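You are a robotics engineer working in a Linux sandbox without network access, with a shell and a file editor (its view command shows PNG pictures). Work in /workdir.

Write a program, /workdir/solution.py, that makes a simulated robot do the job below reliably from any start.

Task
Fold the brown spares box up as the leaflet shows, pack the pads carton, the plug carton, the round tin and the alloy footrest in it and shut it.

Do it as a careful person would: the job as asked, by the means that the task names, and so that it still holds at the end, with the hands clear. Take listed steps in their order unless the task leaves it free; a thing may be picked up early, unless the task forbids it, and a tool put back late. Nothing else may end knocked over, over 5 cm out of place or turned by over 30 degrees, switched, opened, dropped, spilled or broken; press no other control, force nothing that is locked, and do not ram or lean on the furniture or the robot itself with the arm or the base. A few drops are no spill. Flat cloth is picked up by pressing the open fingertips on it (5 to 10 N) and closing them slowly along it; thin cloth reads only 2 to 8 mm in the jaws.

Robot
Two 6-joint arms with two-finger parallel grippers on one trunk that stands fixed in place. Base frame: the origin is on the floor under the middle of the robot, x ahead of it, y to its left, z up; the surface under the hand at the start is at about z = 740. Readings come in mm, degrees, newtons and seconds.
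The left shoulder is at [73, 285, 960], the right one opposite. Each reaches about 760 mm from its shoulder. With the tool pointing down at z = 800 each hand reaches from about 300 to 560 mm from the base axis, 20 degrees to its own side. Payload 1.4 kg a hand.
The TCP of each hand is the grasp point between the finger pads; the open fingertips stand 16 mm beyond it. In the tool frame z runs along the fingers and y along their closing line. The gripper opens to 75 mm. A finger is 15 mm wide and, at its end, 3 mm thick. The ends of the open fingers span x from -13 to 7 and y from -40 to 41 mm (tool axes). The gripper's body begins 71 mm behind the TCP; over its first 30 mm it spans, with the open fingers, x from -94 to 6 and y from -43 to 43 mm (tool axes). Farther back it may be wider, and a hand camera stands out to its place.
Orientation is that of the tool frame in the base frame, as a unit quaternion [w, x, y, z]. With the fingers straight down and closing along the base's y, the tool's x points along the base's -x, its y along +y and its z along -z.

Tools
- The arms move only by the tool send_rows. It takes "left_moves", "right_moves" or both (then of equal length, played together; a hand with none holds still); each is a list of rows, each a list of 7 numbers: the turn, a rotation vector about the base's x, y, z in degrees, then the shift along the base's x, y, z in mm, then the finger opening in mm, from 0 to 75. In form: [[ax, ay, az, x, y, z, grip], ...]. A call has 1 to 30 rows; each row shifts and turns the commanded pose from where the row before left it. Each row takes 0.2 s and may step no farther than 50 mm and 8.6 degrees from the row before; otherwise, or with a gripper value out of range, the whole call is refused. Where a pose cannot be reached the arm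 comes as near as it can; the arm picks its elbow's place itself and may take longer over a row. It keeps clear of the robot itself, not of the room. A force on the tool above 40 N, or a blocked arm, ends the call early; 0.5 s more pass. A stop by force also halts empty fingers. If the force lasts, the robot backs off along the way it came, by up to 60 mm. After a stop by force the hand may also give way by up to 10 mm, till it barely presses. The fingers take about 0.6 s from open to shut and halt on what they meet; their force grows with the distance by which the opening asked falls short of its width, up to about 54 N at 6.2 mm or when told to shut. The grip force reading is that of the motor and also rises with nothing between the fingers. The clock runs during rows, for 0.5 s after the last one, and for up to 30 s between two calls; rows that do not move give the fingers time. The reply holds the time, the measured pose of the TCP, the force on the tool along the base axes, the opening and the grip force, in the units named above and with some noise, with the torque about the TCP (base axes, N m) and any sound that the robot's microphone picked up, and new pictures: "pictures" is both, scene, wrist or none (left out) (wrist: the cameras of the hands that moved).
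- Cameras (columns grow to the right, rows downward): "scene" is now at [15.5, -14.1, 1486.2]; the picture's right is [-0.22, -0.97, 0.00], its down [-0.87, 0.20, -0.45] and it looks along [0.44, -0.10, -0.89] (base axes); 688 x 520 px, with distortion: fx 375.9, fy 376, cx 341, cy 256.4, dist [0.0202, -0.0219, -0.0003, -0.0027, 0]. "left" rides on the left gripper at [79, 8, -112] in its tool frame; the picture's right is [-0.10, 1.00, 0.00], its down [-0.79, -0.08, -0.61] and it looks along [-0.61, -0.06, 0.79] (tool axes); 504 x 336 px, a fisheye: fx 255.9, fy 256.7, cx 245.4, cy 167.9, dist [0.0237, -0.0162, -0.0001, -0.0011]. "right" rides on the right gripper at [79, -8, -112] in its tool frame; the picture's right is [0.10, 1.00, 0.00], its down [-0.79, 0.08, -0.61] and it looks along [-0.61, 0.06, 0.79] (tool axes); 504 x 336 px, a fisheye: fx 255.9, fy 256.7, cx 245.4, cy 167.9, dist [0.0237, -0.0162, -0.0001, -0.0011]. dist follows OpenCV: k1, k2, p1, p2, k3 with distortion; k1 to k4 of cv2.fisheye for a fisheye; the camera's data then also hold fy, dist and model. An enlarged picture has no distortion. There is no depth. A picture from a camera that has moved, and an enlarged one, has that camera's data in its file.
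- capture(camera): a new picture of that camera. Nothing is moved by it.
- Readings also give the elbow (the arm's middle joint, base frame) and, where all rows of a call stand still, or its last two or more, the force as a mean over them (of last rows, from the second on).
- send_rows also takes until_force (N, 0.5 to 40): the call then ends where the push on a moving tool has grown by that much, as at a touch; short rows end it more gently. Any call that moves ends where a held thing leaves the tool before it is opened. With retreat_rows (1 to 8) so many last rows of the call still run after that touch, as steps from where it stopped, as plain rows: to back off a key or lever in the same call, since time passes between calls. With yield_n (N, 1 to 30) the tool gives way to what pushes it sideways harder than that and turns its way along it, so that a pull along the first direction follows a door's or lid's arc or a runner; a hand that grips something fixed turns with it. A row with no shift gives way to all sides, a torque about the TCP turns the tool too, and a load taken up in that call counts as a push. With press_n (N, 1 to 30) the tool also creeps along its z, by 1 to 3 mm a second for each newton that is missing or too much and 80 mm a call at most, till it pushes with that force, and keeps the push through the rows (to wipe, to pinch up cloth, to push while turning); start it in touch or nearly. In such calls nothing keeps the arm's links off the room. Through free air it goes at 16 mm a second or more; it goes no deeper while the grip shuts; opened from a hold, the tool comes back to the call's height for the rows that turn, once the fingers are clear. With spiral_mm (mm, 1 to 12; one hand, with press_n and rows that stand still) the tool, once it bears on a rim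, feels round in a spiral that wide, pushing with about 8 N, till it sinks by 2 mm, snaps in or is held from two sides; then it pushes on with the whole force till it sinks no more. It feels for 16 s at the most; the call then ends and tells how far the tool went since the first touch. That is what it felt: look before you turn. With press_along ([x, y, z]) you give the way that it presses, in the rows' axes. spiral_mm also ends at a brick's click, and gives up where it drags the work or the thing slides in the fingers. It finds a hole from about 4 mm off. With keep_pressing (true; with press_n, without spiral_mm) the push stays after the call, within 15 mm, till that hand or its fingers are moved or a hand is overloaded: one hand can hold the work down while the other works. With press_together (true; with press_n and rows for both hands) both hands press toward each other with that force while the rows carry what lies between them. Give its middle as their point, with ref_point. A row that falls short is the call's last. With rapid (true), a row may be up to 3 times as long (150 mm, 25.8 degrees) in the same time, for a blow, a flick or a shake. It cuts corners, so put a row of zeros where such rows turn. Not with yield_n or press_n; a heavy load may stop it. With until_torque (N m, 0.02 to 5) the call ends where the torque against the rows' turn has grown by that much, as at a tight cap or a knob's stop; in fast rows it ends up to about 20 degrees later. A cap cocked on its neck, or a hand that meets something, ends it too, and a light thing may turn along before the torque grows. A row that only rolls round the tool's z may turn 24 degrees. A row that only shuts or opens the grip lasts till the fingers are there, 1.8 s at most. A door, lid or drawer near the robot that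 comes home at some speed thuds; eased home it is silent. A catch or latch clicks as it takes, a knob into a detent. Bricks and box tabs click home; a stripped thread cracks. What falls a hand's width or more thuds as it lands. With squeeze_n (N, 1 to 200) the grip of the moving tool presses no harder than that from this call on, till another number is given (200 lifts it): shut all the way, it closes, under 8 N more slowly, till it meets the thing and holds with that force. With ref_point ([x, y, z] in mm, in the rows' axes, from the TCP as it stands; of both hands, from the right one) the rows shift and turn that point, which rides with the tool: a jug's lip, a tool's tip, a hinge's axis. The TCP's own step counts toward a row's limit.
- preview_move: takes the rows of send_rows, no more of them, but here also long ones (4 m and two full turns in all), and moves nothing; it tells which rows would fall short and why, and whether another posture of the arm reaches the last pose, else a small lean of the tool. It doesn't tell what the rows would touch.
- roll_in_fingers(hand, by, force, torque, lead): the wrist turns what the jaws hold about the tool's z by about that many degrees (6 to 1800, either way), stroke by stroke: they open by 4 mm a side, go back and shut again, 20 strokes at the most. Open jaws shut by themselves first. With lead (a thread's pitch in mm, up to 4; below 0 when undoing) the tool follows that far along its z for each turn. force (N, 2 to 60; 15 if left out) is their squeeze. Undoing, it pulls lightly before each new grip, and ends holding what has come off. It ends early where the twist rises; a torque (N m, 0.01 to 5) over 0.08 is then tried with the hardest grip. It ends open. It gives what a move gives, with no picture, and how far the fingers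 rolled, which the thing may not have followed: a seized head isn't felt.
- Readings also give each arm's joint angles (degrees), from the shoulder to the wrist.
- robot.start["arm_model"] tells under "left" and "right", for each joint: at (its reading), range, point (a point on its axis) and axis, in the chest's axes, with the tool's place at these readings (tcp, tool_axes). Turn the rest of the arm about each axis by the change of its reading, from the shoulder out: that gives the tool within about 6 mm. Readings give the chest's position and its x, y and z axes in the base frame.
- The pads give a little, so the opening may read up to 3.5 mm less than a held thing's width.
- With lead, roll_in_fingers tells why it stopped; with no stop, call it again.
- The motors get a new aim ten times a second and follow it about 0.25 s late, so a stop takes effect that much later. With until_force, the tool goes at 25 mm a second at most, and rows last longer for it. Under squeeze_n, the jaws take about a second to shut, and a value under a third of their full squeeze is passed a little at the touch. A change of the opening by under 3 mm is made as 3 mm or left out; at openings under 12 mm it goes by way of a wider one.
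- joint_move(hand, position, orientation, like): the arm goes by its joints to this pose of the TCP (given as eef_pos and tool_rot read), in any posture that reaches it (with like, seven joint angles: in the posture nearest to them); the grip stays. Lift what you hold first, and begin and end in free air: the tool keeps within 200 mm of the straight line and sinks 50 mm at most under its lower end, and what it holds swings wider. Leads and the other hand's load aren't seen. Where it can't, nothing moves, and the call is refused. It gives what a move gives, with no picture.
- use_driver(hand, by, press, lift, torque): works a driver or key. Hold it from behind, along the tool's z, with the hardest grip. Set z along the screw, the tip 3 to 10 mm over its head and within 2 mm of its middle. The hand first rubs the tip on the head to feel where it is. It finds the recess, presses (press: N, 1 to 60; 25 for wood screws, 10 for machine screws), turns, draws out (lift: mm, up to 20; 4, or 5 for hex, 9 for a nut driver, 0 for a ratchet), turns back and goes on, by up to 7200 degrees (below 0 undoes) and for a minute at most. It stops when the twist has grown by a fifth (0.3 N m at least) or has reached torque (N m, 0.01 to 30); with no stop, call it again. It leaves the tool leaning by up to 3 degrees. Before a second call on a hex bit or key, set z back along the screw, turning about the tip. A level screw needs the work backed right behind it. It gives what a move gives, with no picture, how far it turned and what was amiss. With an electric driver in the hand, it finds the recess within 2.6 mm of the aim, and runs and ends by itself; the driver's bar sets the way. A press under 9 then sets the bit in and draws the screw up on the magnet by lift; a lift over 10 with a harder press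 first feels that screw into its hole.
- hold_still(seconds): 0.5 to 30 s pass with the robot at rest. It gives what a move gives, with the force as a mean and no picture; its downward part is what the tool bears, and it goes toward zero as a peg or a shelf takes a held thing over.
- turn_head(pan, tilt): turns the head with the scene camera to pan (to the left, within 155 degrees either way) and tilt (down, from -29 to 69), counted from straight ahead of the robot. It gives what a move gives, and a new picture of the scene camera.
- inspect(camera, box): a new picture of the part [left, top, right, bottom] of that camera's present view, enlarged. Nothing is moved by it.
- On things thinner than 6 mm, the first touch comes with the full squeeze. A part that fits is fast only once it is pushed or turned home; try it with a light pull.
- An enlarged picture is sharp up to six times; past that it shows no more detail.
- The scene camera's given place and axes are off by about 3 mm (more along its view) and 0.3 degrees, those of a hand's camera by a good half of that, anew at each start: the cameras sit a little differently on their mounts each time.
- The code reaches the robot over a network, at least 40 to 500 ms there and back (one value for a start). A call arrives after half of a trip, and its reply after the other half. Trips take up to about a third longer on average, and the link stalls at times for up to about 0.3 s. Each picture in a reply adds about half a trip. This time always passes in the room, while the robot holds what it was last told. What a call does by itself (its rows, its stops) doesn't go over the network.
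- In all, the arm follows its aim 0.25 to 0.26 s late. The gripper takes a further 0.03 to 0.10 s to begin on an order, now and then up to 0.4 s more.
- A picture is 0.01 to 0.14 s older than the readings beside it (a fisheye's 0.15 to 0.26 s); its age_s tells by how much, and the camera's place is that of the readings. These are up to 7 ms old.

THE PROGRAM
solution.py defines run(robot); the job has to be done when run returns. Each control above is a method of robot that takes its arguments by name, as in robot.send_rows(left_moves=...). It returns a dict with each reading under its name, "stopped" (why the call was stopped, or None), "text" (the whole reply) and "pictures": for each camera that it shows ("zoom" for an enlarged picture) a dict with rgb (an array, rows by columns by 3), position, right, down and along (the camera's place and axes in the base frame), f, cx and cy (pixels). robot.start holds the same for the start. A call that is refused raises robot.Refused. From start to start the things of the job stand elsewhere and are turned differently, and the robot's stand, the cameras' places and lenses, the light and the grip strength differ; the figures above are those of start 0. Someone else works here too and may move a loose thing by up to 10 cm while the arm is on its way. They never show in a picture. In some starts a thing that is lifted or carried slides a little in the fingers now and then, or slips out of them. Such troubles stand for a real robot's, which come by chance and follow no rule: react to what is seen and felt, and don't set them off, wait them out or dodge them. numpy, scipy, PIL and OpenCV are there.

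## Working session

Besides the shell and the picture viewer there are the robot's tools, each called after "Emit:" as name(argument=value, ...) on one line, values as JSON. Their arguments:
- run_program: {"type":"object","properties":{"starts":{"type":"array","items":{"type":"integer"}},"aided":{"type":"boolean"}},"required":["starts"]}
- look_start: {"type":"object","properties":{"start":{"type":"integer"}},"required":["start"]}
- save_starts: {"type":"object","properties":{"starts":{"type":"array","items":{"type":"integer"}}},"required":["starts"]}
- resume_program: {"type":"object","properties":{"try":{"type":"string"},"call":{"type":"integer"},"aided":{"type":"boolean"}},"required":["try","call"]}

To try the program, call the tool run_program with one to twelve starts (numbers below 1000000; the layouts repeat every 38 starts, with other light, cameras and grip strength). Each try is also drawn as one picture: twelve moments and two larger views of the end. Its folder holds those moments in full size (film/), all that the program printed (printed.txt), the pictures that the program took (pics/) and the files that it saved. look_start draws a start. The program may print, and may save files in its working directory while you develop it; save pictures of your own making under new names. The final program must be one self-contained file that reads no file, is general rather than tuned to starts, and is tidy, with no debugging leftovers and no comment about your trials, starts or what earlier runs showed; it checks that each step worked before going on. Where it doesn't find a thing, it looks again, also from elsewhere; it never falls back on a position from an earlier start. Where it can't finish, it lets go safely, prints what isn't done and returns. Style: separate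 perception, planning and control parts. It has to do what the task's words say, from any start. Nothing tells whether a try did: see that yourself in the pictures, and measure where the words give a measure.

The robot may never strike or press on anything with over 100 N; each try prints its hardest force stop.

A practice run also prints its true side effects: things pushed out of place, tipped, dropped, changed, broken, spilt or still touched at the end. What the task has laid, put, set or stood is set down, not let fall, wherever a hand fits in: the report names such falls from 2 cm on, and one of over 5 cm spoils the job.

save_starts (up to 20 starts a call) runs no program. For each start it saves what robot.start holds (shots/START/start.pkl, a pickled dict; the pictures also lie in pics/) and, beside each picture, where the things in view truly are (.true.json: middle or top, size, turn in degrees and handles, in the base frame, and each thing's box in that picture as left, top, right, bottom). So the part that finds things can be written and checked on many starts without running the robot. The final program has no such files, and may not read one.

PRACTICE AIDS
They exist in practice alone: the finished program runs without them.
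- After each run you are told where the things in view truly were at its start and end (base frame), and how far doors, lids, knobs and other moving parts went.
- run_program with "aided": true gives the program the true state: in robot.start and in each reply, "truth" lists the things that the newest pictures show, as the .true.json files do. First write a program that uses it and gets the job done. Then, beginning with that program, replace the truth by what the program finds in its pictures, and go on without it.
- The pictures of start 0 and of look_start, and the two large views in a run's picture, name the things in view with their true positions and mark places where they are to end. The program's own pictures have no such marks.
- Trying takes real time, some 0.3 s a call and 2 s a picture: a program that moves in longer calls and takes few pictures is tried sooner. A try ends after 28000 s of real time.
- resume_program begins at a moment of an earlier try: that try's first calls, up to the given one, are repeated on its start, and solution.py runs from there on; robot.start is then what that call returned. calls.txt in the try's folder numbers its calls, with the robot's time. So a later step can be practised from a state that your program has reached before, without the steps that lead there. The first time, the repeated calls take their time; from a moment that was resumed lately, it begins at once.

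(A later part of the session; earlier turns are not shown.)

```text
truly, at the start (base frame, mm): brown spares box middle [434.0, 279.0, 741.0], turned 31.0 degrees; pads carton middle [262.0, -65.0, 750.0], turned 101.0 degrees; brown spares box inside top [433.0, 280.0, 743.0], turned 31.0 degrees; plug carton middle [549.0, -154.0, 750.0], turned -127.0 degrees; round tin middle [373.0, -164.0, 750.0], turned 73.0 degrees; alloy footrest middle [359.0, 12.0, 750.0], turned -139.0 degrees; brown spares box left side middle [333.0, 217.0, 741.0], turned to 0.0 degrees (shut 90.0, open 0.0); brown spares box left front ear middle [391.0, 121.0, 741.0], turned to -0.0 degrees (shut 90.0, open 0.0); brown spares box left back ear middle [275.0, 314.0, 741.0], turned to 0.0 degrees (shut 90.0, open 0.0); brown spares box front wall middle [492.0, 182.0, 741.0], turned to -0.0 degrees (shut 90.0, open 0.0); brown spares box back wall middle [375.0, 375.0, 741.0], turned to -0.0 degrees (shut 90.0, open 0.0); brown spares box wall top middle [508.0, 156.0, 741.0], turned to -0.0 degrees (shut 90.0, open 0.0); brown spares box inner wall middle [523.0, 131.0, 741.0], turned to -0.0 degrees (shut 90.0, open 0.0); brown spares box left lid wing middle [225.0, 415.0, 741.0], turned to 0.0 degrees (shut 90.0, open 0.0); brown spares box right side middle [535.0, 340.0, 741.0], turned to 0.0 degrees (shut 90.0, open 0.0); brown spares box right front ear middle [593.0, 243.0, 741.0], turned to -0.0 degrees (shut 90.0, open 0.0)
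truly, at the end (base frame, mm): brown spares box middle [386.0, -78.0, 741.0], turned -9.0 degrees; pads carton middle [393.0, -42.0, 753.0], turned 80.0 degrees; brown spares box inside top [387.0, -76.0, 743.0], turned -9.0 degrees; round tin middle [379.0, -114.0, 753.0], turned 155.0 degrees; alloy footrest middle [333.0, -69.0, 753.0], turned -99.0 degrees; brown spares box wall top middle [374.0, -160.0, 795.0], turned to 84.9 degrees (shut 90.0, open 0.0); brown spares box left front ear middle [312.0, -151.0, 768.0], turned to 89.6 degrees (shut 90.0, open 0.0); brown spares box front wall middle [373.0, -164.0, 768.0], turned to 89.5 degrees (shut 90.0, open 0.0); brown spares box inner wall middle [374.0, -157.0, 769.0], turned to 94.3 degrees (shut 90.0, open 0.0); brown spares box lid flap middle [375.0, -152.0, 769.0], turned to 86.8 degrees (shut 90.0, open 0.0)
truly, parts that move: brown spares box left side turns from 90 (shut) to 0 (open) degrees: 0 at the start, 0 to 145.2 on the way, 89.7 at the end; brown spares box left front ear turns from 90 (shut) to 0 (open) degrees: -0 at the start, -17.6 to 165.2 on the way, 89.6 at the end; brown spares box left back ear turns from 90 (shut) to 0 (open) degrees: 0 at the start, -17.7 to 172.1 on the way, 94.1 at the end; brown spares box front wall turns from 90 (shut) to 0 (open) degrees: -0 at the start, -0.6 to 90.6 on the way, 89.5 at the end; brown spares box back wall turns from 90 (shut) to 0 (open) degrees: -0 at the start, -0.9 to 90.6 on the way, 88.2 at the end; brown spares box wall top turns from 90 (shut) to 0 (open) degrees: -0 at the start, -0.7 to 87.6 on the way, 84.9 at the end; brown spares box inner wall turns from 90 (shut) to 0 (open) degrees: -0 at the start, -0 to 125.4 on the way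, 94.3 at the end; brown spares box left lid wing turns from 90 (shut) to 0 (open) degrees: 0 at the start, 0 to 172 on the way, 95.7 at the end
The box is folded, packed and shut.

start 140: the program ran to its end; ended at 1777 s after 596 calls; force stops 0; side effects: none; picture: runs/071_start140/film.png
truly, at the start (base frame, mm): brown spares box middle [465.0, 201.0, 741.0], turned -15.0 degrees; pads carton middle [439.0, -283.0, 750.0], turned -113.0 degrees; brown spares box inside top [466.0, 202.0, 743.0], turned -15.0 degrees; plug carton middle [621.0, -120.0, 750.0], turned -117.0 degrees; round tin middle [460.0, -85.0, 750.0], turned 89.0 degrees; alloy footrest middle [375.0, -131.0, 750.0], turned 131.0 degrees; brown spares box left front ear middle [322.0, 122.0, 741.0], turned to -0.0 degrees (shut 90.0, open 0.0); brown spares box left side middle [351.0, 231.0, 741.0], turned to 0.0 degrees (shut 90.0, open 0.0); brown spares box inner wall middle [421.0, 34.0, 741.0], turned to -0.0 degrees (shut 90.0, open 0.0); brown spares box front wall middle [436.0, 91.0, 741.0], turned to -0.0 degrees (shut 90.0, open 0.0); brown spares box wall top middle [429.0, 62.0, 741.0], turned to -0.0 degrees (shut 90.0, open 0.0); brown spares box left back ear middle [380.0, 340.0, 741.0], turned to 0.0 degrees (shut 90.0, open 0.0); brown spares box right front ear middle [551.0, 62.0, 741.0], turned to -0.0 degrees (shut 90.0, open 0.0); brown spares box back wall middle [494.0, 310.0, 741.0], turned to -0.0 degrees (shut 90.0, open 0.0); brown spares box right side middle [579.0, 171.0, 741.0], turned to 0.0 degrees (shut 90.0, open 0.0); brown spares box right back ear middle [608.0, 279.0, 741.0], turned to 0.0 degrees (shut 90.0, open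 0.0)
truly, at the end (base frame, mm): brown spares box middle [386.0, -82.0, 741.0], turned -2.0 degrees; pads carton middle [385.0, -49.0, 753.0], turned 87.0 degrees; brown spares box inside top [386.0, -80.0, 743.0], turned -2.0 degrees; plug carton middle [436.0, -76.0, 753.0], turned 88.0 degrees; round tin middle [376.0, -121.0, 753.0], turned 176.0 degrees; alloy footrest middle [329.0, -78.0, 753.0], turned 88.0 degrees; brown spares box wall top middle [383.0, -165.0, 795.0], turned to 86.7 degrees (shut 90.0, open 0.0); brown spares box front wall middle [383.0, -169.0, 768.0], turned to 89.5 degrees (shut 90.0, open 0.0); brown spares box inner wall middle [383.0, -162.0, 769.0], turned to 92.5 degrees (shut 90.0, open 0.0); brown spares box lid flap middle [383.0, -157.0, 769.0], turned to 86.6 degrees (shut 90.0, open 0.0)
truly, parts that move: brown spares box left front ear turns from 90 (shut) to 0 (open) degrees: -0 at the start, -17.6 to 164.6 on the way, 89.6 at the end; brown spares box left side turns from 90 (shut) to 0 (open) degrees: 0 at the start, 0 to 144.9 on the way, 89.6 at the end; brown spares box inner wall turns from 90 (shut) to 0 (open) degrees: -0 at the start, -0 to 124.5 on the way, 92.5 at the end; brown spares box front wall turns from 90 (shut) to 0 (open) degrees: -0 at the start, -0.4 to 90.6 on the way, 89.5 at the end; brown spares box wall top turns from 90 (shut) to 0 (open) degrees: -0 at the start, -0.7 to 89.1 on the way, 86.7 at the end; brown spares box left back ear turns from 90 (shut) to 0 (open) degrees: 0 at the start, -17.7 to 172.1 on the way, 92.4 at the end; brown spares box right front ear turns from 90 (shut) to 0 (open) degrees: -0 at the start, -29.1 to 162.4 on the way, 89.6 at the end; brown spares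 box back wall turns from 90 (shut) to 0 (open) degrees: -0 at the start, -1.5 to 90.6 on the way, 88.1 at the end
The box is folded, packed and shut.

start 141: the program ran to its end; ended at 1682 s after 690 calls; force stops 2, the hardest at 40 N; side effects: none; picture: runs/071_start141/film.png
truly, at the start (base frame, mm): brown spares box middle [326.0, 328.0, 741.0], turned 1.0 degrees; pads carton middle [409.0, -42.0, 750.0], turned -91.0 degrees; brown spares box inside top [326.0, 330.0, 743.0], turned 1.0 degrees; plug carton middle [567.0, -65.0, 750.0], turned -11.0 degrees; round tin middle [260.0, -183.0, 750.0], turned 100.0 degrees; alloy footrest middle [413.0, -240.0, 750.0], turned 50.0 degrees; brown spares box front wall middle [327.0, 215.0, 741.0], turned to -0.0 degrees (shut 90.0, open 0.0); brown spares box wall top middle [328.0, 185.0, 741.0], turned to -0.0 degrees (shut 90.0, open 0.0); brown spares box inner wall middle [328.0, 155.0, 741.0], turned to -0.0 degrees (shut 90.0, open 0.0); brown spares box left front ear middle [209.0, 214.0, 741.0], turned to -0.0 degrees (shut 90.0, open 0.0); brown spares box right front ear middle [445.0, 217.0, 741.0], turned to -0.0 degrees (shut 90.0, open 0.0); brown spares box left side middle [208.0, 327.0, 741.0], turned to 0.0 degrees (shut 90.0, open 0.0); brown spares box right side middle [444.0, 329.0, 741.0], turned to 0.0 degrees (shut 90.0, open 0.0); brown spares box back wall middle [325.0, 441.0, 741.0], turned to -0.0 degrees (shut 90.0, open 0.0); brown spares box left back ear middle [207.0, 439.0, 741.0], turned to 0.0 degrees (shut 90.0, open 0.0); brown spares box right back ear middle [443.0, 442.0, 741.0], turned to 0.0 degrees (shut 90.0, open 0.0)
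truly, at the end (base frame, mm): brown spares box middle [382.0, -94.0, 741.0], turned -8.0 degrees; brown spares box inside top [383.0, -92.0, 743.0], turned -8.0 degrees; plug carton middle [435.0, -96.0, 753.0], turned 82.0 degrees; round tin middle [372.0, -135.0, 753.0], turned 169.0 degrees; alloy footrest middle [328.0, -81.0, 753.0], turned 82.0 degrees; brown spares box wall top middle [371.0, -176.0, 795.0], turned to 85.5 degrees (shut 90.0, open 0.0); brown spares box front wall middle [370.0, -180.0, 768.0], turned to 89.5 degrees (shut 90.0, open 0.0); brown spares box inner wall middle [371.0, -173.0, 769.0], turned to 93.7 degrees (shut 90.0, open 0.0); brown spares box lid flap middle [372.0, -168.0, 770.0], turned to 86.8 degrees (shut 90.0, open 0.0)
truly, parts that move: brown spares box front wall turns from 90 (shut) to 0 (open) degrees: -0 at the start, -0.6 to 91.4 on the way, 89.5 at the end; brown spares box wall top turns from 90 (shut) to 0 (open) degrees: -0 at the start, -1.1 to 88 on the way, 85.5 at the end; brown spares box inner wall turns from 90 (shut) to 0 (open) degrees: -0 at the start, -0 to 125.2 on the way, 93.7 at the end; brown spares box left front ear turns from 90 (shut) to 0 (open) degrees: -0 at the start, -17.2 to 165.1 on the way, 89.6 at the end; brown spares box right front ear turns from 90 (shut) to 0 (open) degrees: -0 at the start, -26.8 to 163 on the way, 89.6 at the end; brown spares box left side turns from 90 (shut) to 0 (open) degrees: 0 at the start, 0 to 144.9 on the way, 89.6 at the end; brown spares box right side turns from 90 (shut) to 0 (open) degrees: 0 at the start, 0 to 147.6 on the way, 89.7 at the end; brown spares box back wall turns from 90 (shut) to 0 (open) degrees: -0 at the start, -0.7 to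 90.6 on the way, 87.9 at the end
The box is folded, packed and shut.

start 143: the program ran to its end; ended at 2870 s after 1200 calls; force stops 1, the hardest at 40 N; side effects: none; picture: runs/071_start143/film.png
truly, at the start (base frame, mm): brown spares box middle [438.0, 161.0, 741.0], turned -4.0 degrees; pads carton middle [418.0, -280.0, 750.0], turned -76.0 degrees; brown spares box inside top [438.0, 162.0, 743.0], turned -4.0 degrees; plug carton middle [616.0, -212.0, 750.0], turned -139.0 degrees; round tin middle [504.0, -158.0, 750.0], turned 74.0 degrees; alloy footrest middle [291.0, -259.0, 750.0], turned 166.0 degrees; brown spares box left front ear middle [313.0, 57.0, 741.0], turned to -0.0 degrees (shut 90.0, open 0.0); brown spares box left side middle [320.0, 169.0, 741.0], turned to 0.0 degrees (shut 90.0, open 0.0); brown spares box wall top middle [428.0, 18.0, 741.0], turned to -0.0 degrees (shut 90.0, open 0.0); brown spares box inner wall middle [426.0, -12.0, 741.0], turned to -0.0 degrees (shut 90.0, open 0.0); brown spares box front wall middle [430.0, 48.0, 741.0], turned to -0.0 degrees (shut 90.0, open 0.0); brown spares box left back ear middle [328.0, 281.0, 741.0], turned to 0.0 degrees (shut 90.0, open 0.0); brown spares box right front ear middle [548.0, 40.0, 741.0], turned to -0.0 degrees (shut 90.0, open 0.0); brown spares box back wall middle [446.0, 274.0, 741.0], turned to -0.0 degrees (shut 90.0, open 0.0); brown spares box right side middle [556.0, 152.0, 741.0], turned to 0.0 degrees (shut 90.0, open 0.0); brown spares box left lid wing middle [347.0, 392.0, 741.0], turned to 0.0 degrees (shut 90.0, open 0.0)
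truly, at the end (base frame, mm): brown spares box middle [365.0, -140.0, 741.0], turned -5.0 degrees; pads carton middle [369.0, -102.0, 753.0], turned 84.0 degrees; brown spares box inside top [365.0, -138.0, 743.0], turned -5.0 degrees; plug carton middle [426.0, -168.0, 753.0], turned 78.0 degrees; round tin middle [358.0, -180.0, 753.0], turned 159.0 degrees; alloy footrest middle [302.0, -163.0, 753.0], turned -84.0 degrees; brown spares box wall top middle [357.0, -223.0, 795.0], turned to 82.4 degrees (shut 90.0, open 0.0); brown spares box front wall middle [357.0, -226.0, 768.0], turned to 89.5 degrees (shut 90.0, open 0.0); brown spares box inner wall middle [358.0, -219.0, 769.0], turned to 96.8 degrees (shut 90.0, open 0.0); brown spares box left side middle [273.0, -132.0, 768.0], turned to 88.7 degrees (shut 90.0, open 0.0); brown spares box lid flap middle [372.0, -61.0, 928.0], turned to 58.7 degrees (shut 90.0, open 0.0)
truly, parts that move: brown spares box left front ear turns from 90 (shut) to 0 (open) degrees: -0 at the start, -17.7 to 165.6 on the way, 89.9 at the end; brown spares box left side turns from 90 (shut) to 0 (open) degrees: 0 at the start, 0 to 145.3 on the way, 88.7 at the end; brown spares box wall top turns from 90 (shut) to 0 (open) degrees: -0 at the start, -1 to 89.7 on the way, 82.4 at the end; brown spares box inner wall turns from 90 (shut) to 0 (open) degrees: -0 at the start, -0 to 123.4 on the way, 96.8 at the end; brown spares box front wall turns from 90 (shut) to 0 (open) degrees: -0 at the start, -0.5 to 90.6 on the way, 89.5 at the end; brown spares box left back ear turns from 90 (shut) to 0 (open) degrees: 0 at the start, -17.7 to 172.1 on the way, 103.6 at the end; brown spares box right front ear turns from 90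 (shut) to 0 (open) degrees: -0 at the start, -27 to 161.8 on the way, 89.6 at the end; brown spares box back wall turns from 90 (shut) to 0 (open) degrees: -0 at the start, -1.1 to 45.8 on the way, 32.8 at the end
Trouble: the flap does not go inside the front wall
Trouble: the flap does not go inside the front wall
Trouble: the flap does not go inside the front wall
Trouble: the flap does not go inside the front wall
Trouble: the flap does not go inside the front wall
Trouble: the flap does not go inside the front wall
Not done: shut the lid

start 145: the program ran to its end; ended at 1486 s after 611 calls; force stops 2, the hardest at 40 N; side effects: none; picture: runs/071_start145/film.png
truly, at the start (base frame, mm): brown spares box middle [432.0, 77.0, 741.0], turned -3.0 degrees; pads carton middle [396.0, -259.0, 750.0], turned 18.0 degrees; brown spares box inside top [432.0, 79.0, 743.0], turned -3.0 degrees; plug carton middle [460.0, -370.0, 750.0], turned -86.0 degrees; round tin middle [233.0, -145.0, 750.0], turned 157.0 degrees; alloy footrest middle [436.0, -174.0, 750.0], turned -15.0 degrees; brown spares box left front ear middle [308.0, -29.0, 741.0], turned to -0.0 degrees (shut 90.0, open 0.0); brown spares box left side middle [314.0, 84.0, 741.0], turned to 0.0 degrees (shut 90.0, open 0.0); brown spares box front wall middle [426.0, -36.0, 741.0], turned to -0.0 degrees (shut 90.0, open 0.0); brown spares box wall top middle [424.0, -66.0, 741.0], turned to -0.0 degrees (shut 90.0, open 0.0); brown spares box left back ear middle [320.0, 196.0, 741.0], turned to 0.0 degrees (shut 90.0, open 0.0); brown spares box inner wall middle [423.0, -95.0, 741.0], turned to -0.0 degrees (shut 90.0, open 0.0); brown spares box back wall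 middle [438.0, 191.0, 741.0], turned to -0.0 degrees (shut 90.0, open 0.0); brown spares box right front ear middle [544.0, -41.0, 741.0], turned to -0.0 degrees (shut 90.0, open 0.0); brown spares box right side middle [550.0, 71.0, 741.0], turned to 0.0 degrees (shut 90.0, open 0.0); brown spares box left lid wing middle [336.0, 308.0, 741.0], turned to 0.0 degrees (shut 90.0, open 0.0)
truly, at the end (base frame, mm): brown spares box middle [378.0, -97.0, 741.0], turned -5.0 degrees; pads carton middle [379.0, -59.0, 753.0], turned 84.0 degrees; brown spares box inside top [378.0, -95.0, 743.0], turned -5.0 degrees; round tin middle [371.0, -136.0, 753.0], turned -147.0 degrees; alloy footrest middle [322.0, -90.0, 753.0], turned 85.0 degrees; brown spares box wall top middle [371.0, -180.0, 795.0], turned to 87.5 degrees (shut 90.0, open 0.0); brown spares box front wall middle [370.0, -183.0, 768.0], turned to 89.5 degrees (shut 90.0, open 0.0); brown spares box inner wall middle [371.0, -176.0, 769.0], turned to 91.7 degrees (shut 90.0, open 0.0); brown spares box lid flap middle [371.0, -172.0, 771.0], turned to 87.1 degrees (shut 90.0, open 0.0)
truly, parts that move: brown spares box left front ear turns from 90 (shut) to 0 (open) degrees: -0 at the start, -17.4 to 164.5 on the way, 89.6 at the end; brown spares box left side turns from 90 (shut) to 0 (open) degrees: 0 at the start, 0 to 145 on the way, 89.6 at the end; brown spares box front wall turns from 90 (shut) to 0 (open) degrees: -0 at the start, -0.6 to 90.7 on the way, 89.5 at the end; brown spares box wall top turns from 90 (shut) to 0 (open) degrees: -0 at the start, -1 to 89.8 on the way, 87.5 at the end; brown spares box left back ear turns from 90 (shut) to 0 (open) degrees: 0 at the start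, -17.4 to 172.1 on the way, 91.8 at the end; brown spares box inner wall turns from 90 (shut) to 0 (open) degrees: -0 at the start, -0 to 124.2 on the way, 91.7 at the end; brown spares box back wall turns from 90 (shut) to 0 (open) degrees: -0 at the start, -0.8 to 90.6 on the way, 87.9 at the end; brown spares box right front ear turns from 90 (shut) to 0 (open) degrees: -0 at the start, -24.9 to 163.5 on the way, 89.6 at the end
The box is folded, packed and shut.

start 146: the program ran to its end; ended at 1333 s after 555 calls; force stops 0; side effects: none; picture: runs/071_start146/film.png
truly, at the start (base frame, mm): brown spares box middle [340.0, 174.0, 741.0], turned 9.0 degrees; pads carton middle [308.0, -100.0, 750.0], turned -77.0 degrees; brown spares box inside top [339.0, 176.0, 743.0], turned 9.0 degrees; plug carton middle [458.0, -115.0, 750.0], turned 90.0 degrees; round tin middle [401.0, -280.0, 750.0], turned -40.0 degrees; alloy footrest middle [251.0, -232.0, 750.0], turned -85.0 degrees; brown spares box front wall middle [358.0, 62.0, 741.0], turned to -0.0 degrees (shut 90.0, open 0.0); brown spares box wall top middle [362.0, 33.0, 741.0], turned to -0.0 degrees (shut 90.0, open 0.0); brown spares box inner wall middle [367.0, 4.0, 741.0], turned to -0.0 degrees (shut 90.0, open 0.0); brown spares box left front ear middle [241.0, 44.0, 741.0], turned to -0.0 degrees (shut 90.0, open 0.0); brown spares box left side middle [223.0, 155.0, 741.0], turned to 0.0 degrees (shut 90.0, open 0.0); brown spares box right front ear middle [474.0, 82.0, 741.0], turned to -0.0 degrees (shut 90.0, open 0.0); brown spares box right side middle [456.0, 193.0, 741.0], turned to 0.0 degrees (shut 90.0, open 0.0); brown spares box back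 wall middle [322.0, 286.0, 741.0], turned to -0.0 degrees (shut 90.0, open 0.0); brown spares box left back ear middle [205.0, 266.0, 741.0], turned to 0.0 degrees (shut 90.0, open 0.0); brown spares box right back ear middle [438.0, 304.0, 741.0], turned to 0.0 degrees (shut 90.0, open 0.0)
truly, at the end (base frame, mm): brown spares box middle [381.0, -89.0, 741.0], turned -3.0 degrees; pads carton middle [382.0, -50.0, 753.0], turned 87.0 degrees; brown spares box inside top [381.0, -88.0, 743.0], turned -3.0 degrees; round tin middle [379.0, -126.0, 753.0], turned 3.0 degrees; alloy footrest middle [327.0, -83.0, 753.0], turned 86.0 degrees; brown spares box wall top middle [378.0, -173.0, 795.0], turned to 88.3 degrees (shut 90.0, open 0.0); brown spares box front wall middle [377.0, -176.0, 768.0], turned to 89.5 degrees (shut 90.0, open 0.0); brown spares box inner wall middle [378.0, -169.0, 769.0], turned to 91.0 degrees (shut 90.0, open 0.0); brown spares box lid flap middle [378.0, -165.0, 770.0], turned to 86.9 degrees (shut 90.0, open 0.0)
truly, parts that move: brown spares box front wall turns from 90 (shut) to 0 (open) degrees: -0 at the start, -0.4 to 90.6 on the way, 89.5 at the end; brown spares box wall top turns from 90 (shut) to 0 (open) degrees: -0 at the start, -0.7 to 90.6 on the way, 88.3 at the end; brown spares box inner wall turns from 90 (shut) to 0 (open) degrees: -0 at the start, -0 to 123.7 on the way, 91 at the end; brown spares box left front ear turns from 90 (shut) to 0 (open) degrees: -0 at the start, -17.5 to 164.9 on the way, 89.6 at the end; brown spares box left side turns from 90 (shut) to 0 (open) degrees: 0 at the start, 0 to 145 on the way, 89.6 at the end; brown spares box right front ear turns from 90 (shut) to 0 (open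) degrees: -0 at the start, -25.3 to 160.9 on the way, 89.6 at the end; brown spares box right side turns from 90 (shut) to 0 (open) degrees: 0 at the start, 0 to 147.3 on the way, 89.7 at the end; brown spares box back wall turns from 90 (shut) to 0 (open) degrees: -0 at the start, -0.9 to 90.6 on the way, 88 at the end
The box is folded, packed and shut.

start 147: the program ran to its end; ended at 1697 s after 373 calls; force stops 0; side effects: none; picture: runs/071_start147/film.png
truly, at the start (base frame, mm): brown spares box middle [506.0, 111.0, 741.0], turned 12.0 degrees; pads carton middle [592.0, -162.0, 750.0], turned -14.0 degrees; brown spares box inside top [505.0, 113.0, 743.0], turned 12.0 degrees; plug carton middle [516.0, -243.0, 750.0], turned -22.0 degrees; round tin middle [399.0, -136.0, 750.0], turned -126.0 degrees; alloy footrest middle [670.0, -284.0, 750.0], turned -36.0 degrees; brown spares box left side middle [390.0, 86.0, 741.0], turned to 0.0 degrees (shut 90.0, open 0.0); brown spares box left back ear middle [366.0, 196.0, 741.0], turned to 0.0 degrees (shut 90.0, open 0.0); brown spares box left front ear middle [414.0, -24.0, 741.0], turned to -0.0 degrees (shut 90.0, open 0.0); brown spares box left lid wing middle [353.0, 307.0, 741.0], turned to 0.0 degrees (shut 90.0, open 0.0); brown spares box back wall middle [481.0, 222.0, 741.0], turned to -0.0 degrees (shut 90.0, open 0.0); brown spares box front wall middle [530.0, 0.0, 741.0], turned to -0.0 degrees (shut 90.0, open 0.0); brown spares box wall top middle [536.0, -29.0, 741.0], turned to -0.0 degrees (shut 90.0, open 0.0); brown spares box inner wall middle [542.0, -58.0, 741.0], turned to -0.0 degrees (shut 90.0, open 0.0); brown spares box lid middle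 [458.0, 327.0, 741.0], turned to 0.0 degrees (shut 90.0, open 0.0); brown spares box right side middle [621.0, 136.0, 741.0], turned to 0.0 degrees (shut 90.0, open 0.0)
truly, at the end (base frame, mm): brown spares box middle [506.0, 111.0, 741.0], turned 12.0 degrees; pads carton middle [301.0, -394.0, 750.0], turned -90.0 degrees; brown spares box inside top [505.0, 113.0, 743.0], turned 12.0 degrees; plug carton middle [373.0, -301.0, 750.0], turned -90.0 degrees; round tin middle [300.0, -307.0, 750.0], turned -82.0 degrees; alloy footrest middle [670.0, -284.0, 750.0], turned -36.0 degrees; brown spares box lid flap middle [436.0, 428.0, 741.0], turned to 0.0 degrees (shut 90.0, open 0.0); brown spares box left lid wing middle [353.0, 307.0, 741.0], turned to 0.0 degrees (shut 90.0, open 0.0); brown spares box lid middle [458.0, 327.0, 741.0], turned to 0.0 degrees (shut 90.0, open 0.0); brown spares box left back ear middle [366.0, 196.0, 741.0], turned to 0.0 degrees (shut 90.0, open 0.0); brown spares box right lid wing middle [563.0, 353.0, 741.0], turned to 0.0 degrees (shut 90.0, open 0.0)
truly, parts that move: brown spares box left side turns from 90 (shut) to 0 (open) degrees: 0 at the start, 0 to 0 on the way, 0 at the end; brown spares box left back ear turns from 90 (shut) to 0 (open) degrees: 0 at the start, 0 to 0 on the way, 0 at the end; brown spares box left front ear turns from 90 (shut) to 0 (open) degrees: -0 at the start, -0 to -0 on the way, -0 at the end; brown spares box left lid wing turns from 90 (shut) to 0 (open) degrees: 0 at the start, 0 to 0 on the way, 0 at the end; brown spares box back wall turns from 90 (shut) to 0 (open) degrees: -0 at the start, -0 to -0 on the way, -0 at the end; brown spares box front wall turns from 90 (shut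) to 0 (open) degrees: -0 at the start, -0 to -0 on the way, -0 at the end; brown spares box wall top turns from 90 (shut) to 0 (open) degrees: -0 at the start, -0 to -0 on the way, -0 at the end; brown spares box inner wall turns from 90 (shut) to 0 (open) degrees: -0 at the start, -0 to -0 on the way, -0 at the end
Trouble: the bench cannot be cleared
Trouble: the bench cannot be cleared
Trouble: the bench cannot be cleared
Trouble: the bench cannot be cleared
Trouble: the bench cannot be cleared
Trouble: the bench cannot be cleared
Not done: clear the bench; lay the blank out; work the inner wall's crease; fold the far side up; fold the near side up; turn the ears in; roll the front wall and lock it; fold the lid's flap up; fold the lid's far wing up; fold the lid's near wing up; raise the back wall; pack the pads carton; pack the plug carton; pack the round tin; pack the alloy footrest; shut the lid

start 148: the program ran to its end; ended at 1510 s after 633 calls; force stops 2, the hardest at 40 N; side effects: none; picture: runs/071_start148/film.png
truly, at the start (base frame, mm): brown spares box middle [379.0, 114.0, 741.0], turned -33.0 degrees; pads carton middle [371.0, -254.0, 750.0], turned 156.0 degrees; brown spares box inside top [380.0, 115.0, 743.0], turned -33.0 degrees; plug carton middle [495.0, -155.0, 750.0], turned -21.0 degrees; round tin middle [498.0, -344.0, 750.0], turned -47.0 degrees; alloy footrest middle [317.0, -137.0, 750.0], turned -165.0 degrees; brown spares box front wall middle [317.0, 20.0, 741.0], turned to -0.0 degrees (shut 90.0, open 0.0); brown spares box wall top middle [300.0, -5.0, 741.0], turned to -0.0 degrees (shut 90.0, open 0.0); brown spares box inner wall middle [284.0, -30.0, 741.0], turned to -0.0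 degrees (shut 90.0, open 0.0); brown spares box left front ear middle [219.0, 85.0, 741.0], turned to -0.0 degrees (shut 90.0, open 0.0); brown spares box left side middle [281.0, 179.0, 741.0], turned to 0.0 degrees (shut 90.0, open 0.0); brown spares box right front ear middle [415.0, -45.0, 741.0], turned to -0.0 degrees (shut 90.0, open 0.0); brown spares box right side middle [478.0, 49.0, 741.0], turned to 0.0 degrees (shut 90.0, open 0.0); brown spares box back wall middle [442.0, 209.0, 741.0], turned to -0.0 degrees (shut 90.0, open 0.0); brown spares box left back ear middle [343.0, 273.0, 741.0], turned to 0.0 degrees (shut 90.0, open 0.0); brown spares box right back ear middle [540.0, 143.0, 741.0], turned to 0.0 degrees (shut 90.0, open 0.0)
truly, at the end (base frame, mm): brown spares box middle [389.0, -93.0, 741.0], turned -5.0 degrees; pads carton middle [390.0, -59.0, 753.0], turned -96.0 degrees; brown spares box inside top [389.0, -91.0, 743.0], turned -5.0 degrees; plug carton middle [439.0, -92.0, 753.0], turned 85.0 degrees; alloy footrest middle [332.0, -86.0, 753.0], turned -96.0 degrees; brown spares box wall top middle [381.0, -176.0, 795.0], turned to 86.4 degrees (shut 90.0, open 0.0); brown spares box front wall middle [381.0, -179.0, 768.0], turned to 89.5 degrees (shut 90.0, open 0.0); brown spares box inner wall middle [382.0, -172.0, 769.0], turned to 92.8 degrees (shut 90.0, open 0.0); brown spares box lid flap middle [382.0, -168.0, 770.0], turned to 86.7 degrees (shut 90.0, open 0.0)
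truly, parts that move: brown spares box front wall turns from 90 (shut) to 0 (open) degrees: -0 at the start, -0.6 to 90.7 on the way, 89.5 at the end; brown spares box wall top turns from 90 (shut) to 0 (open) degrees: -0 at the start, -0.5 to 88.6 on the way, 86.4 at the end; brown spares box inner wall turns from 90 (shut) to 0 (open) degrees: -0 at the start, -0 to 124 on the way, 92.8 at the end; brown spares box left front ear turns from 90 (shut) to 0 (open) degrees: -0 at the start, -16.8 to 164.9 on the way, 89.6 at the end; brown spares box left side turns from 90 (shut) to 0 (open) degrees: 0 at the start, 0 to 144.7 on the way, 89.6 at the end; brown spares box right front ear turns from 90 (shut) to 0 (open) degrees: -0 at the start, -25.1 to 162.4 on the way, 89.6 at the end; brown spares box right side turns from 90 (shut) to 0 (open) degrees: 0 at the start, 0 to 147.4 on the way, 89.6 at the end; brown spares box back wall turns from 90 (shut) to 0 (open) degrees: -0 at the start, -1.1 to 90.6 on the way, 87.8 at the end
The box is folded, packed and shut.

start 149: the program ran to its end; ended at 1576 s after 610 calls; force stops 0; side effects: none; picture: runs/071_start149/film.png
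truly, at the start (base frame, mm): brown spares box middle [431.0, 122.0, 741.0], turned 14.0 degrees; pads carton middle [466.0, -210.0, 750.0], turned 160.0 degrees; brown spares box inside top [431.0, 124.0, 743.0], turned 14.0 degrees; plug carton middle [563.0, -105.0, 750.0], turned 70.0 degrees; round tin middle [528.0, -387.0, 750.0], turned -56.0 degrees; alloy footrest middle [329.0, -354.0, 750.0], turned -101.0 degrees; brown spares box left side middle [316.0, 94.0, 741.0], turned to 0.0 degrees (shut 90.0, open 0.0); brown spares box left front ear middle [343.0, -15.0, 741.0], turned to -0.0 degrees (shut 90.0, open 0.0); brown spares box left back ear middle [289.0, 203.0, 741.0], turned to 0.0 degrees (shut 90.0, open 0.0); brown spares box front wall middle [458.0, 12.0, 741.0], turned to -0.0 degrees (shut 90.0, open 0.0); brown spares box wall top middle [465.0, -17.0, 741.0], turned to -0.0 degrees (shut 90.0, open 0.0); brown spares box back wall middle [404.0, 232.0, 741.0], turned to -0.0 degrees (shut 90.0, open 0.0); brown spares box inner wall middle [472.0, -45.0, 741.0], turned to -0.0 degrees (shut 90.0, open 0.0); brown spares box left lid wing middle [273.0, 315.0, 741.0], turned to 0.0 degrees (shut 90.0, open 0.0); brown spares box right side middle [546.0, 151.0, 741.0], turned to 0.0 degrees (shut 90.0, open 0.0); brown spares box lid middle [378.0, 337.0, 741.0], turned to 0.0 degrees (shut 90.0, open 0.0)
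truly, at the end (base frame, mm): brown spares box middle [388.0, -90.0, 741.0], turned 1.0 degrees; pads carton middle [387.0, -53.0, 753.0], turned -90.0 degrees; brown spares box inside top [388.0, -89.0, 743.0], turned 1.0 degrees; alloy footrest middle [331.0, -89.0, 753.0], turned -90.0 degrees; brown spares box wall top middle [389.0, -174.0, 795.0], turned to 87.4 degrees (shut 90.0, open 0.0); brown spares box front wall middle [389.0, -177.0, 768.0], turned to 89.5 degrees (shut 90.0, open 0.0); brown spares box inner wall middle [388.0, -170.0, 769.0], turned to 91.8 degrees (shut 90.0, open 0.0); brown spares box lid flap middle [388.0, -165.0, 770.0], turned to 86.6 degrees (shut 90.0, open 0.0)
truly, parts that move: brown spares box left side turns from 90 (shut) to 0 (open) degrees: 0 at the start, 0 to 144.4 on the way, 89.5 at the end; brown spares box left front ear turns from 90 (shut) to 0 (open) degrees: -0 at the start, -15.7 to 163.7 on the way, 89.6 at the end; brown spares box left back ear turns from 90 (shut) to 0 (open) degrees: 0 at the start, -15.8 to 172.1 on the way, 89.5 at the end; brown spares box front wall turns from 90 (shut) to 0 (open) degrees: -0 at the start, -0.5 to 90.6 on the way, 89.5 at the end; brown spares box wall top turns from 90 (shut) to 0 (open) degrees: -0 at the start, -0.6 to 90 on the way, 87.4 at the end; brown spares box back wall turns from 90 (shut) to 0 (open) degrees: -0 at the start, -1.5 to 90.5 on the way, 87.7 at the end; brown spares box inner wall turns from 90 (shut) to 0 (open) degrees: -0 at the start, -0 to 123.5 on the way, 91.8 at the end; brown spares box left lid wing turns from 90 (shut) to 0 (open) degrees: 0 at the start, 0 to 172 on the way, 94.7 at the end
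The box is folded, packed and shut.
```

```bash
cd /workdir; cmp solution.py tmp/final_071.py && echo same; ls runs | tail -15; ls runs/071_start143 runs/071_start147
```

```text
same
070_start130
070_start132
070_start142
071_start133
071_start134
071_start136
071_start139
071_start140
071_start141
071_start143
071_start145
071_start146
071_start147
071_start148
071_start149
runs/071_start143:
calls.txt
film
film.png
pics
printed.txt
solution.py

runs/071_start147:
calls.txt
film
film.png
pics
printed.txt
solution.py
```

View /workdir/runs/071_start147/film.png

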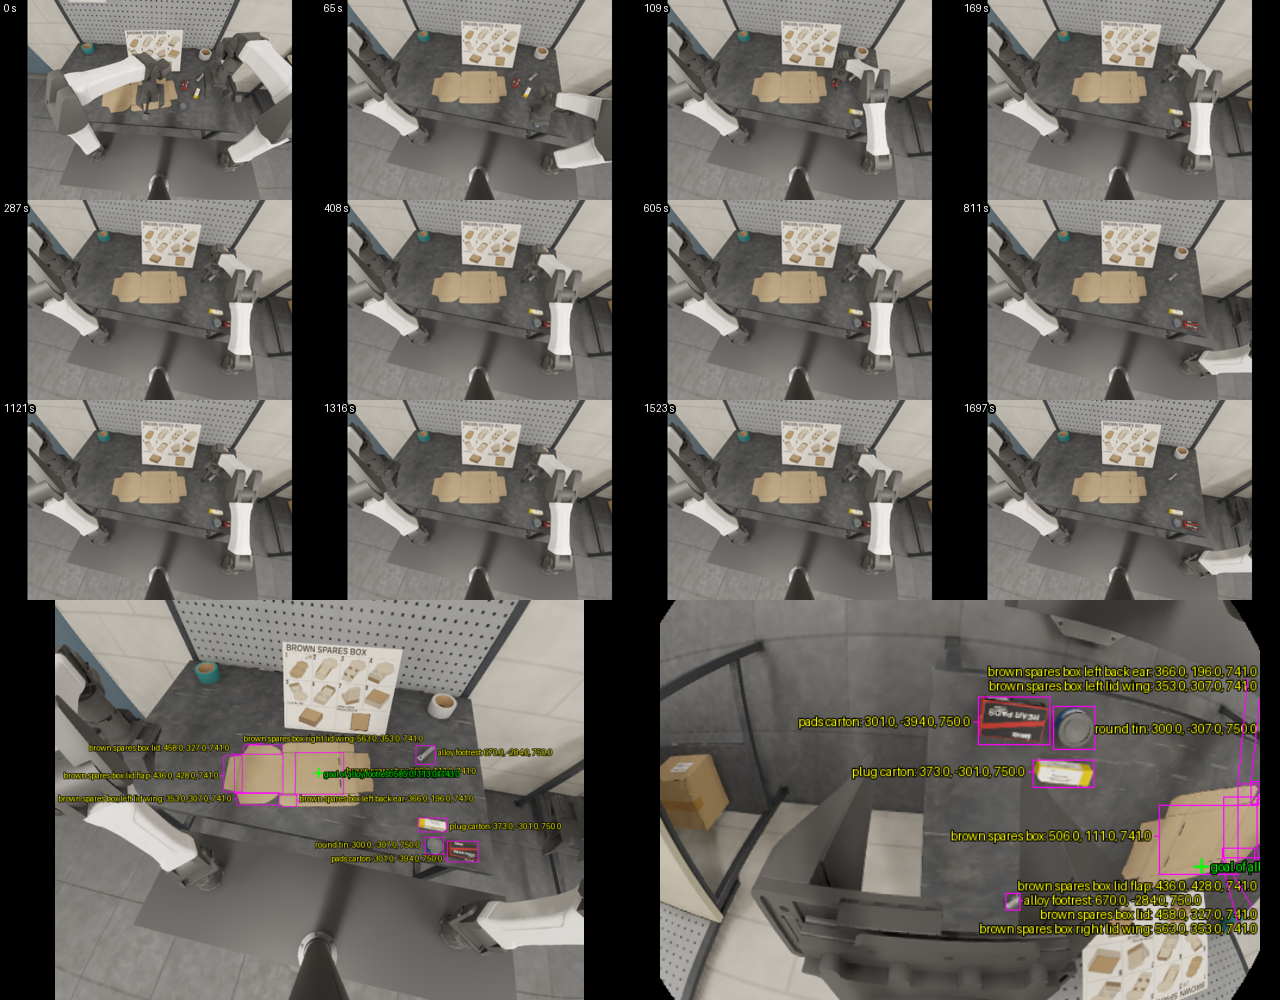

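View /workdir/runs/071_start143/film.png

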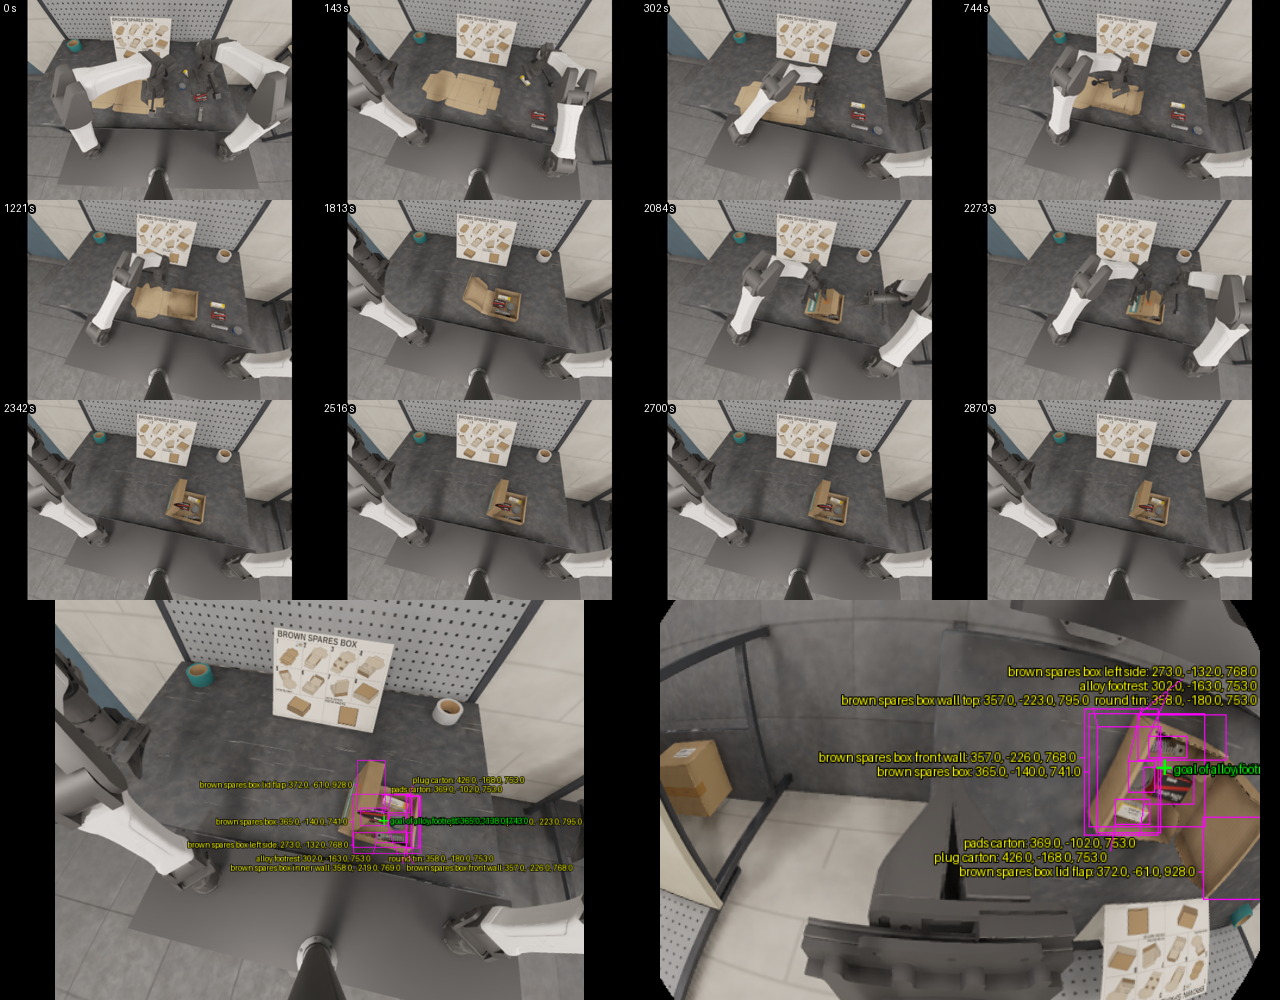

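```bash
cd /workdir; cat runs/071_start147/printed.txt | head -60; wc -l runs/071_start147/calls.txt; cat lib/i_pack.py
```

```text
Trouble: the bench cannot be cleared
Trouble: the bench cannot be cleared
Trouble: the bench cannot be cleared
Trouble: the bench cannot be cleared
Trouble: the bench cannot be cleared
Trouble: the bench cannot be cleared
Not done: clear the bench; lay the blank out; work the inner wall's crease; fold the far side up; fold the near side up; turn the ears in; roll the front wall and lock it; fold the lid's flap up; fold the lid's far wing up; fold the lid's near wing up; raise the back wall; pack the pads carton; pack the plug carton; pack the round tin; pack the alloy footrest; shut the lid
373 runs/071_start147/calls.txt


# ======================================================================
# The job: finding, moving and packing the things
# ======================================================================

SEARCH_AREA = (175, 760), (-500, 150)
SEARCH_POSES = [hand(yaw, (yaw, 15), (x, y, TABLE_Z + 130))
                for x, y, yaw in ((330, -200, 90), (330, -380, 90), (330, -150, -90), (400, -300, 0), (400, -100, 0))]


class Packer(Worker):
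    """Handles the four things, all with the right hand."""

    def seek(self, *names):
        """Find the things from the head or, failing that, with the wrist camera from several places."""
        self.park()
        missing = list(names)
        for pose in [None] + SEARCH_POSES:
            if pose is None:
                view = self.eyes.zoom(np.array(corners(*SEARCH_AREA, (TABLE_Z,)), float), 12)
            elif self.right.margin(pose) > 2:
                self.travel(self.right, pose, 75)
                view = self.eyes.wrist(self.right)
            for name in list(missing):
                thing = self.eyes.find(view, KINDS[name], *SEARCH_AREA, [t for n, t in self.things.items() if n not in missing])
                if thing:
                    self.things[name] = thing
                    missing.remove(name)
            if not missing:
                return
        raise Failure("the %s is not to be seen" % missing[0])

    def still_there(self, thing):
        """Look from the hand whether the thing lies where it should; note where it does lie."""
        name = thing.kind.name
        found = self.eyes.spot(self.right, thing, self.others(name))
        if found:
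            self.things[name] = found
        else:
            self.seek(name)
        return bool(found) and found.off(thing) < 18

    def rake(self, name):
        """Slide a thing that lies too far off or hemmed in with the shut fingers. Returns whether there was a way."""
        arm = self.right
        plan = rake_way(arm, self.things[name], self.bench, self.obstacles(arm, name))
        if plan is None:
            return False
        self.travel(arm, drawn_back(plan[0], HOVER), 75)
        plan = self.still_there(self.things[name]) and rake_way(arm, self.things[name], self.bench, self.obstacles(arm, name))
        if plan:
            pose, shift = plan
            end, push = frame(pos=shift) @ pose, 1.5 * unit(shift) - 3 * Z
            self.travel(arm, raised(pose, 32), 0)
            self.rig.move(arm, Step(raised(pose, 28), 0, wait=0.8), pose, Step(pose, push=push), Step(end, push=push),
                          raised(end, 50), speed=60, loose=True)
            tell(self.rig, " raked " + name, arm)  # dev
            self.seek(*self.loose_things())
        return True

    def make_room(self, name):
        """Bring a thing within the hand's reach, by moving it or else one of its neighbours."""
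        apart = {n: gap(self.things[n].hull(), self.things[name].hull()) for n in self.loose_things() if n != name}
        names = [name] + sorted((n for n in apart if apart[n] < 25), key=apart.get)
        if not any(self.park_thing(n) or self.rake(n) for n in names):
            raise Failure("the %s lies where the hand cannot take it" % name)

    def carry(self, thing, grasp, opening, target):
        """Take the thing from under the hand, carry it and set it down. Returns whether it stayed in the jaws."""
        arm, pose, end, width = self.right, thing.pose @ grasp, raised(target.pose @ grasp, -1), thing.kind.size[1]
        way = carry_way(arm, grasp, thing, target, self.obstacles(arm, thing.kind.name))
        if way is None or arm.margin(pose) < 0:
            return False
        stop = self.rig.move(arm, Step(drawn_back(pose, 35), opening), pose, Step(pose, wait=0.4), speed=70)
        tell(self.rig, " down", arm, thing.pose)  # dev
        stop = stop or self.rig.move(arm, Step(pose, 0, wait=0.6), Step(pose, wait=0.8), squeeze_n=18)
        tell(self.rig, " got", arm, thing.pose)  # dev
        if not stop and width - 6 < arm.opening < width + 8:
            stop = (self.rig.move(arm, *way, speed=140, restarts=0)
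                    or self.rig.move(arm, end, Step(end, wait=0.4), speed=60, restarts=0))
            tell(self.rig, " set", arm, target.pose)  # dev
        held = not stop and width - 6 < arm.opening < width + 8
        self.release(arm, held or arm.opening < 10)
        return held

    def release(self, arm, down=True):
        """Open the jaws a little and draw them back; a thing that is not yet down is lowered till it rests."""
        if not down:
            self.rig.move(arm, raised(arm.goal, TABLE_Z + 5 - arm.point(TIP)[2]), speed=50, until_force=8.0)
        pose = arm.goal
        self.rig.move(arm, Step(pose, min(75.0, arm.opening + 11)), Step(pose, wait=0.6), Step(drawn_back(pose, 24), wait=1.2),
                      drawn_back(pose, HOVER), speed=90, squeeze_n=200)
        tell(self.rig, " off")  # dev
        self.rig.move(arm, Step(arm.goal, 75, wait=0.6))

    def transfer(self, name, targets, steepest=np.inf):
        """One try at moving a thing to one of the targets. Returns how far off it then lies; None if there is no way."""
        arm = self.right
        plan = plan_transfer(arm, self.things[name], targets, self.obstacles(arm, name), steepest)
        if plan is None:
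            return None
        thing, grasp, opening, target = plan
        log("transfer", name, thing.place[:2].round(), round(thing.yaw), "grasp", rotvec(grasp[:3, :3] @ DOWN).round(), round(grasp[0, 3]), opening, "to", target.place[:2].round(), round(target.yaw))  # dev
        self.travel(arm, drawn_back(thing.pose @ grasp, HOVER), 75)
        if not self.still_there(thing):
            return np.inf
        if self.carry(self.things[name], grasp, opening, target):
            self.still_there(target)
        else:
            self.seek(name)
        return self.things[name].off(target)

    def park_thing(self, name):
        """Set a thing down out of the way. Returns whether there was a way to take it."""
        places = parking_places(self.right, self.things[name], self.bench, self.others(name))
        return self.transfer(name, places) is not None

    def clear_bench(self):
        """Move the things that lie where the blank is to be folded; those nearest to the hand go first."""
        for _ in range(14):
            names = sorted((n for n, thing in self.things.items() if not out_of_the_way(self.right, thing, self.bench, 515, 0)),
                           key=lambda n: np.linalg.norm(self.things[n].place - self.right.kin.base))
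            if not names:
                return
            if not any(self.park_thing(name) for name in names):
                self.make_room(names[-1])
        raise Failure("the bench cannot be cleared")

    def packed(self, name):
        return self.box.holds(self.things[name].hull())

    def loose_things(self):
        return [name for name in KINDS if not self.packed(name)]

    def tidy_box(self):
        """Set right the packed things that lie far off their places."""
        for name, thing in list(self.things.items()):
            places = packing_places(self.box, thing.kind, self.others(name), False)
            if self.packed(name) and min(map(thing.off, places)) > 6:
                self.transfer(name, places, 30)

    def pack(self, name):
        """Put a thing in its place in the box; one that ends a little off is set right once."""
        arm, corrected = self.right, False
        for n in range(7):
            if not self.packed(name):
                self.travel(arm, self.box.pose @ hand(90, (90, 5), (0, -35, 82)), 75)
                self.look(arm, 2.9)
            off = self.transfer(name, packing_places(self.box, KINDS[name], self.others(name), n > 2), 30)
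            log("pack", name, "off", off and round(off, 1), apply(inverse(self.box.pose), self.things[name].place).round())  # dev
            if self.packed(name):
                if off is None or off < 7 or corrected:
                    return
                corrected = True
            elif off is None and n in (1, 4):
                self.review()
                self.tidy_box()
            elif off is None:
                self.make_room(name)
        raise Failure("the %s is not in the box" % name)
```

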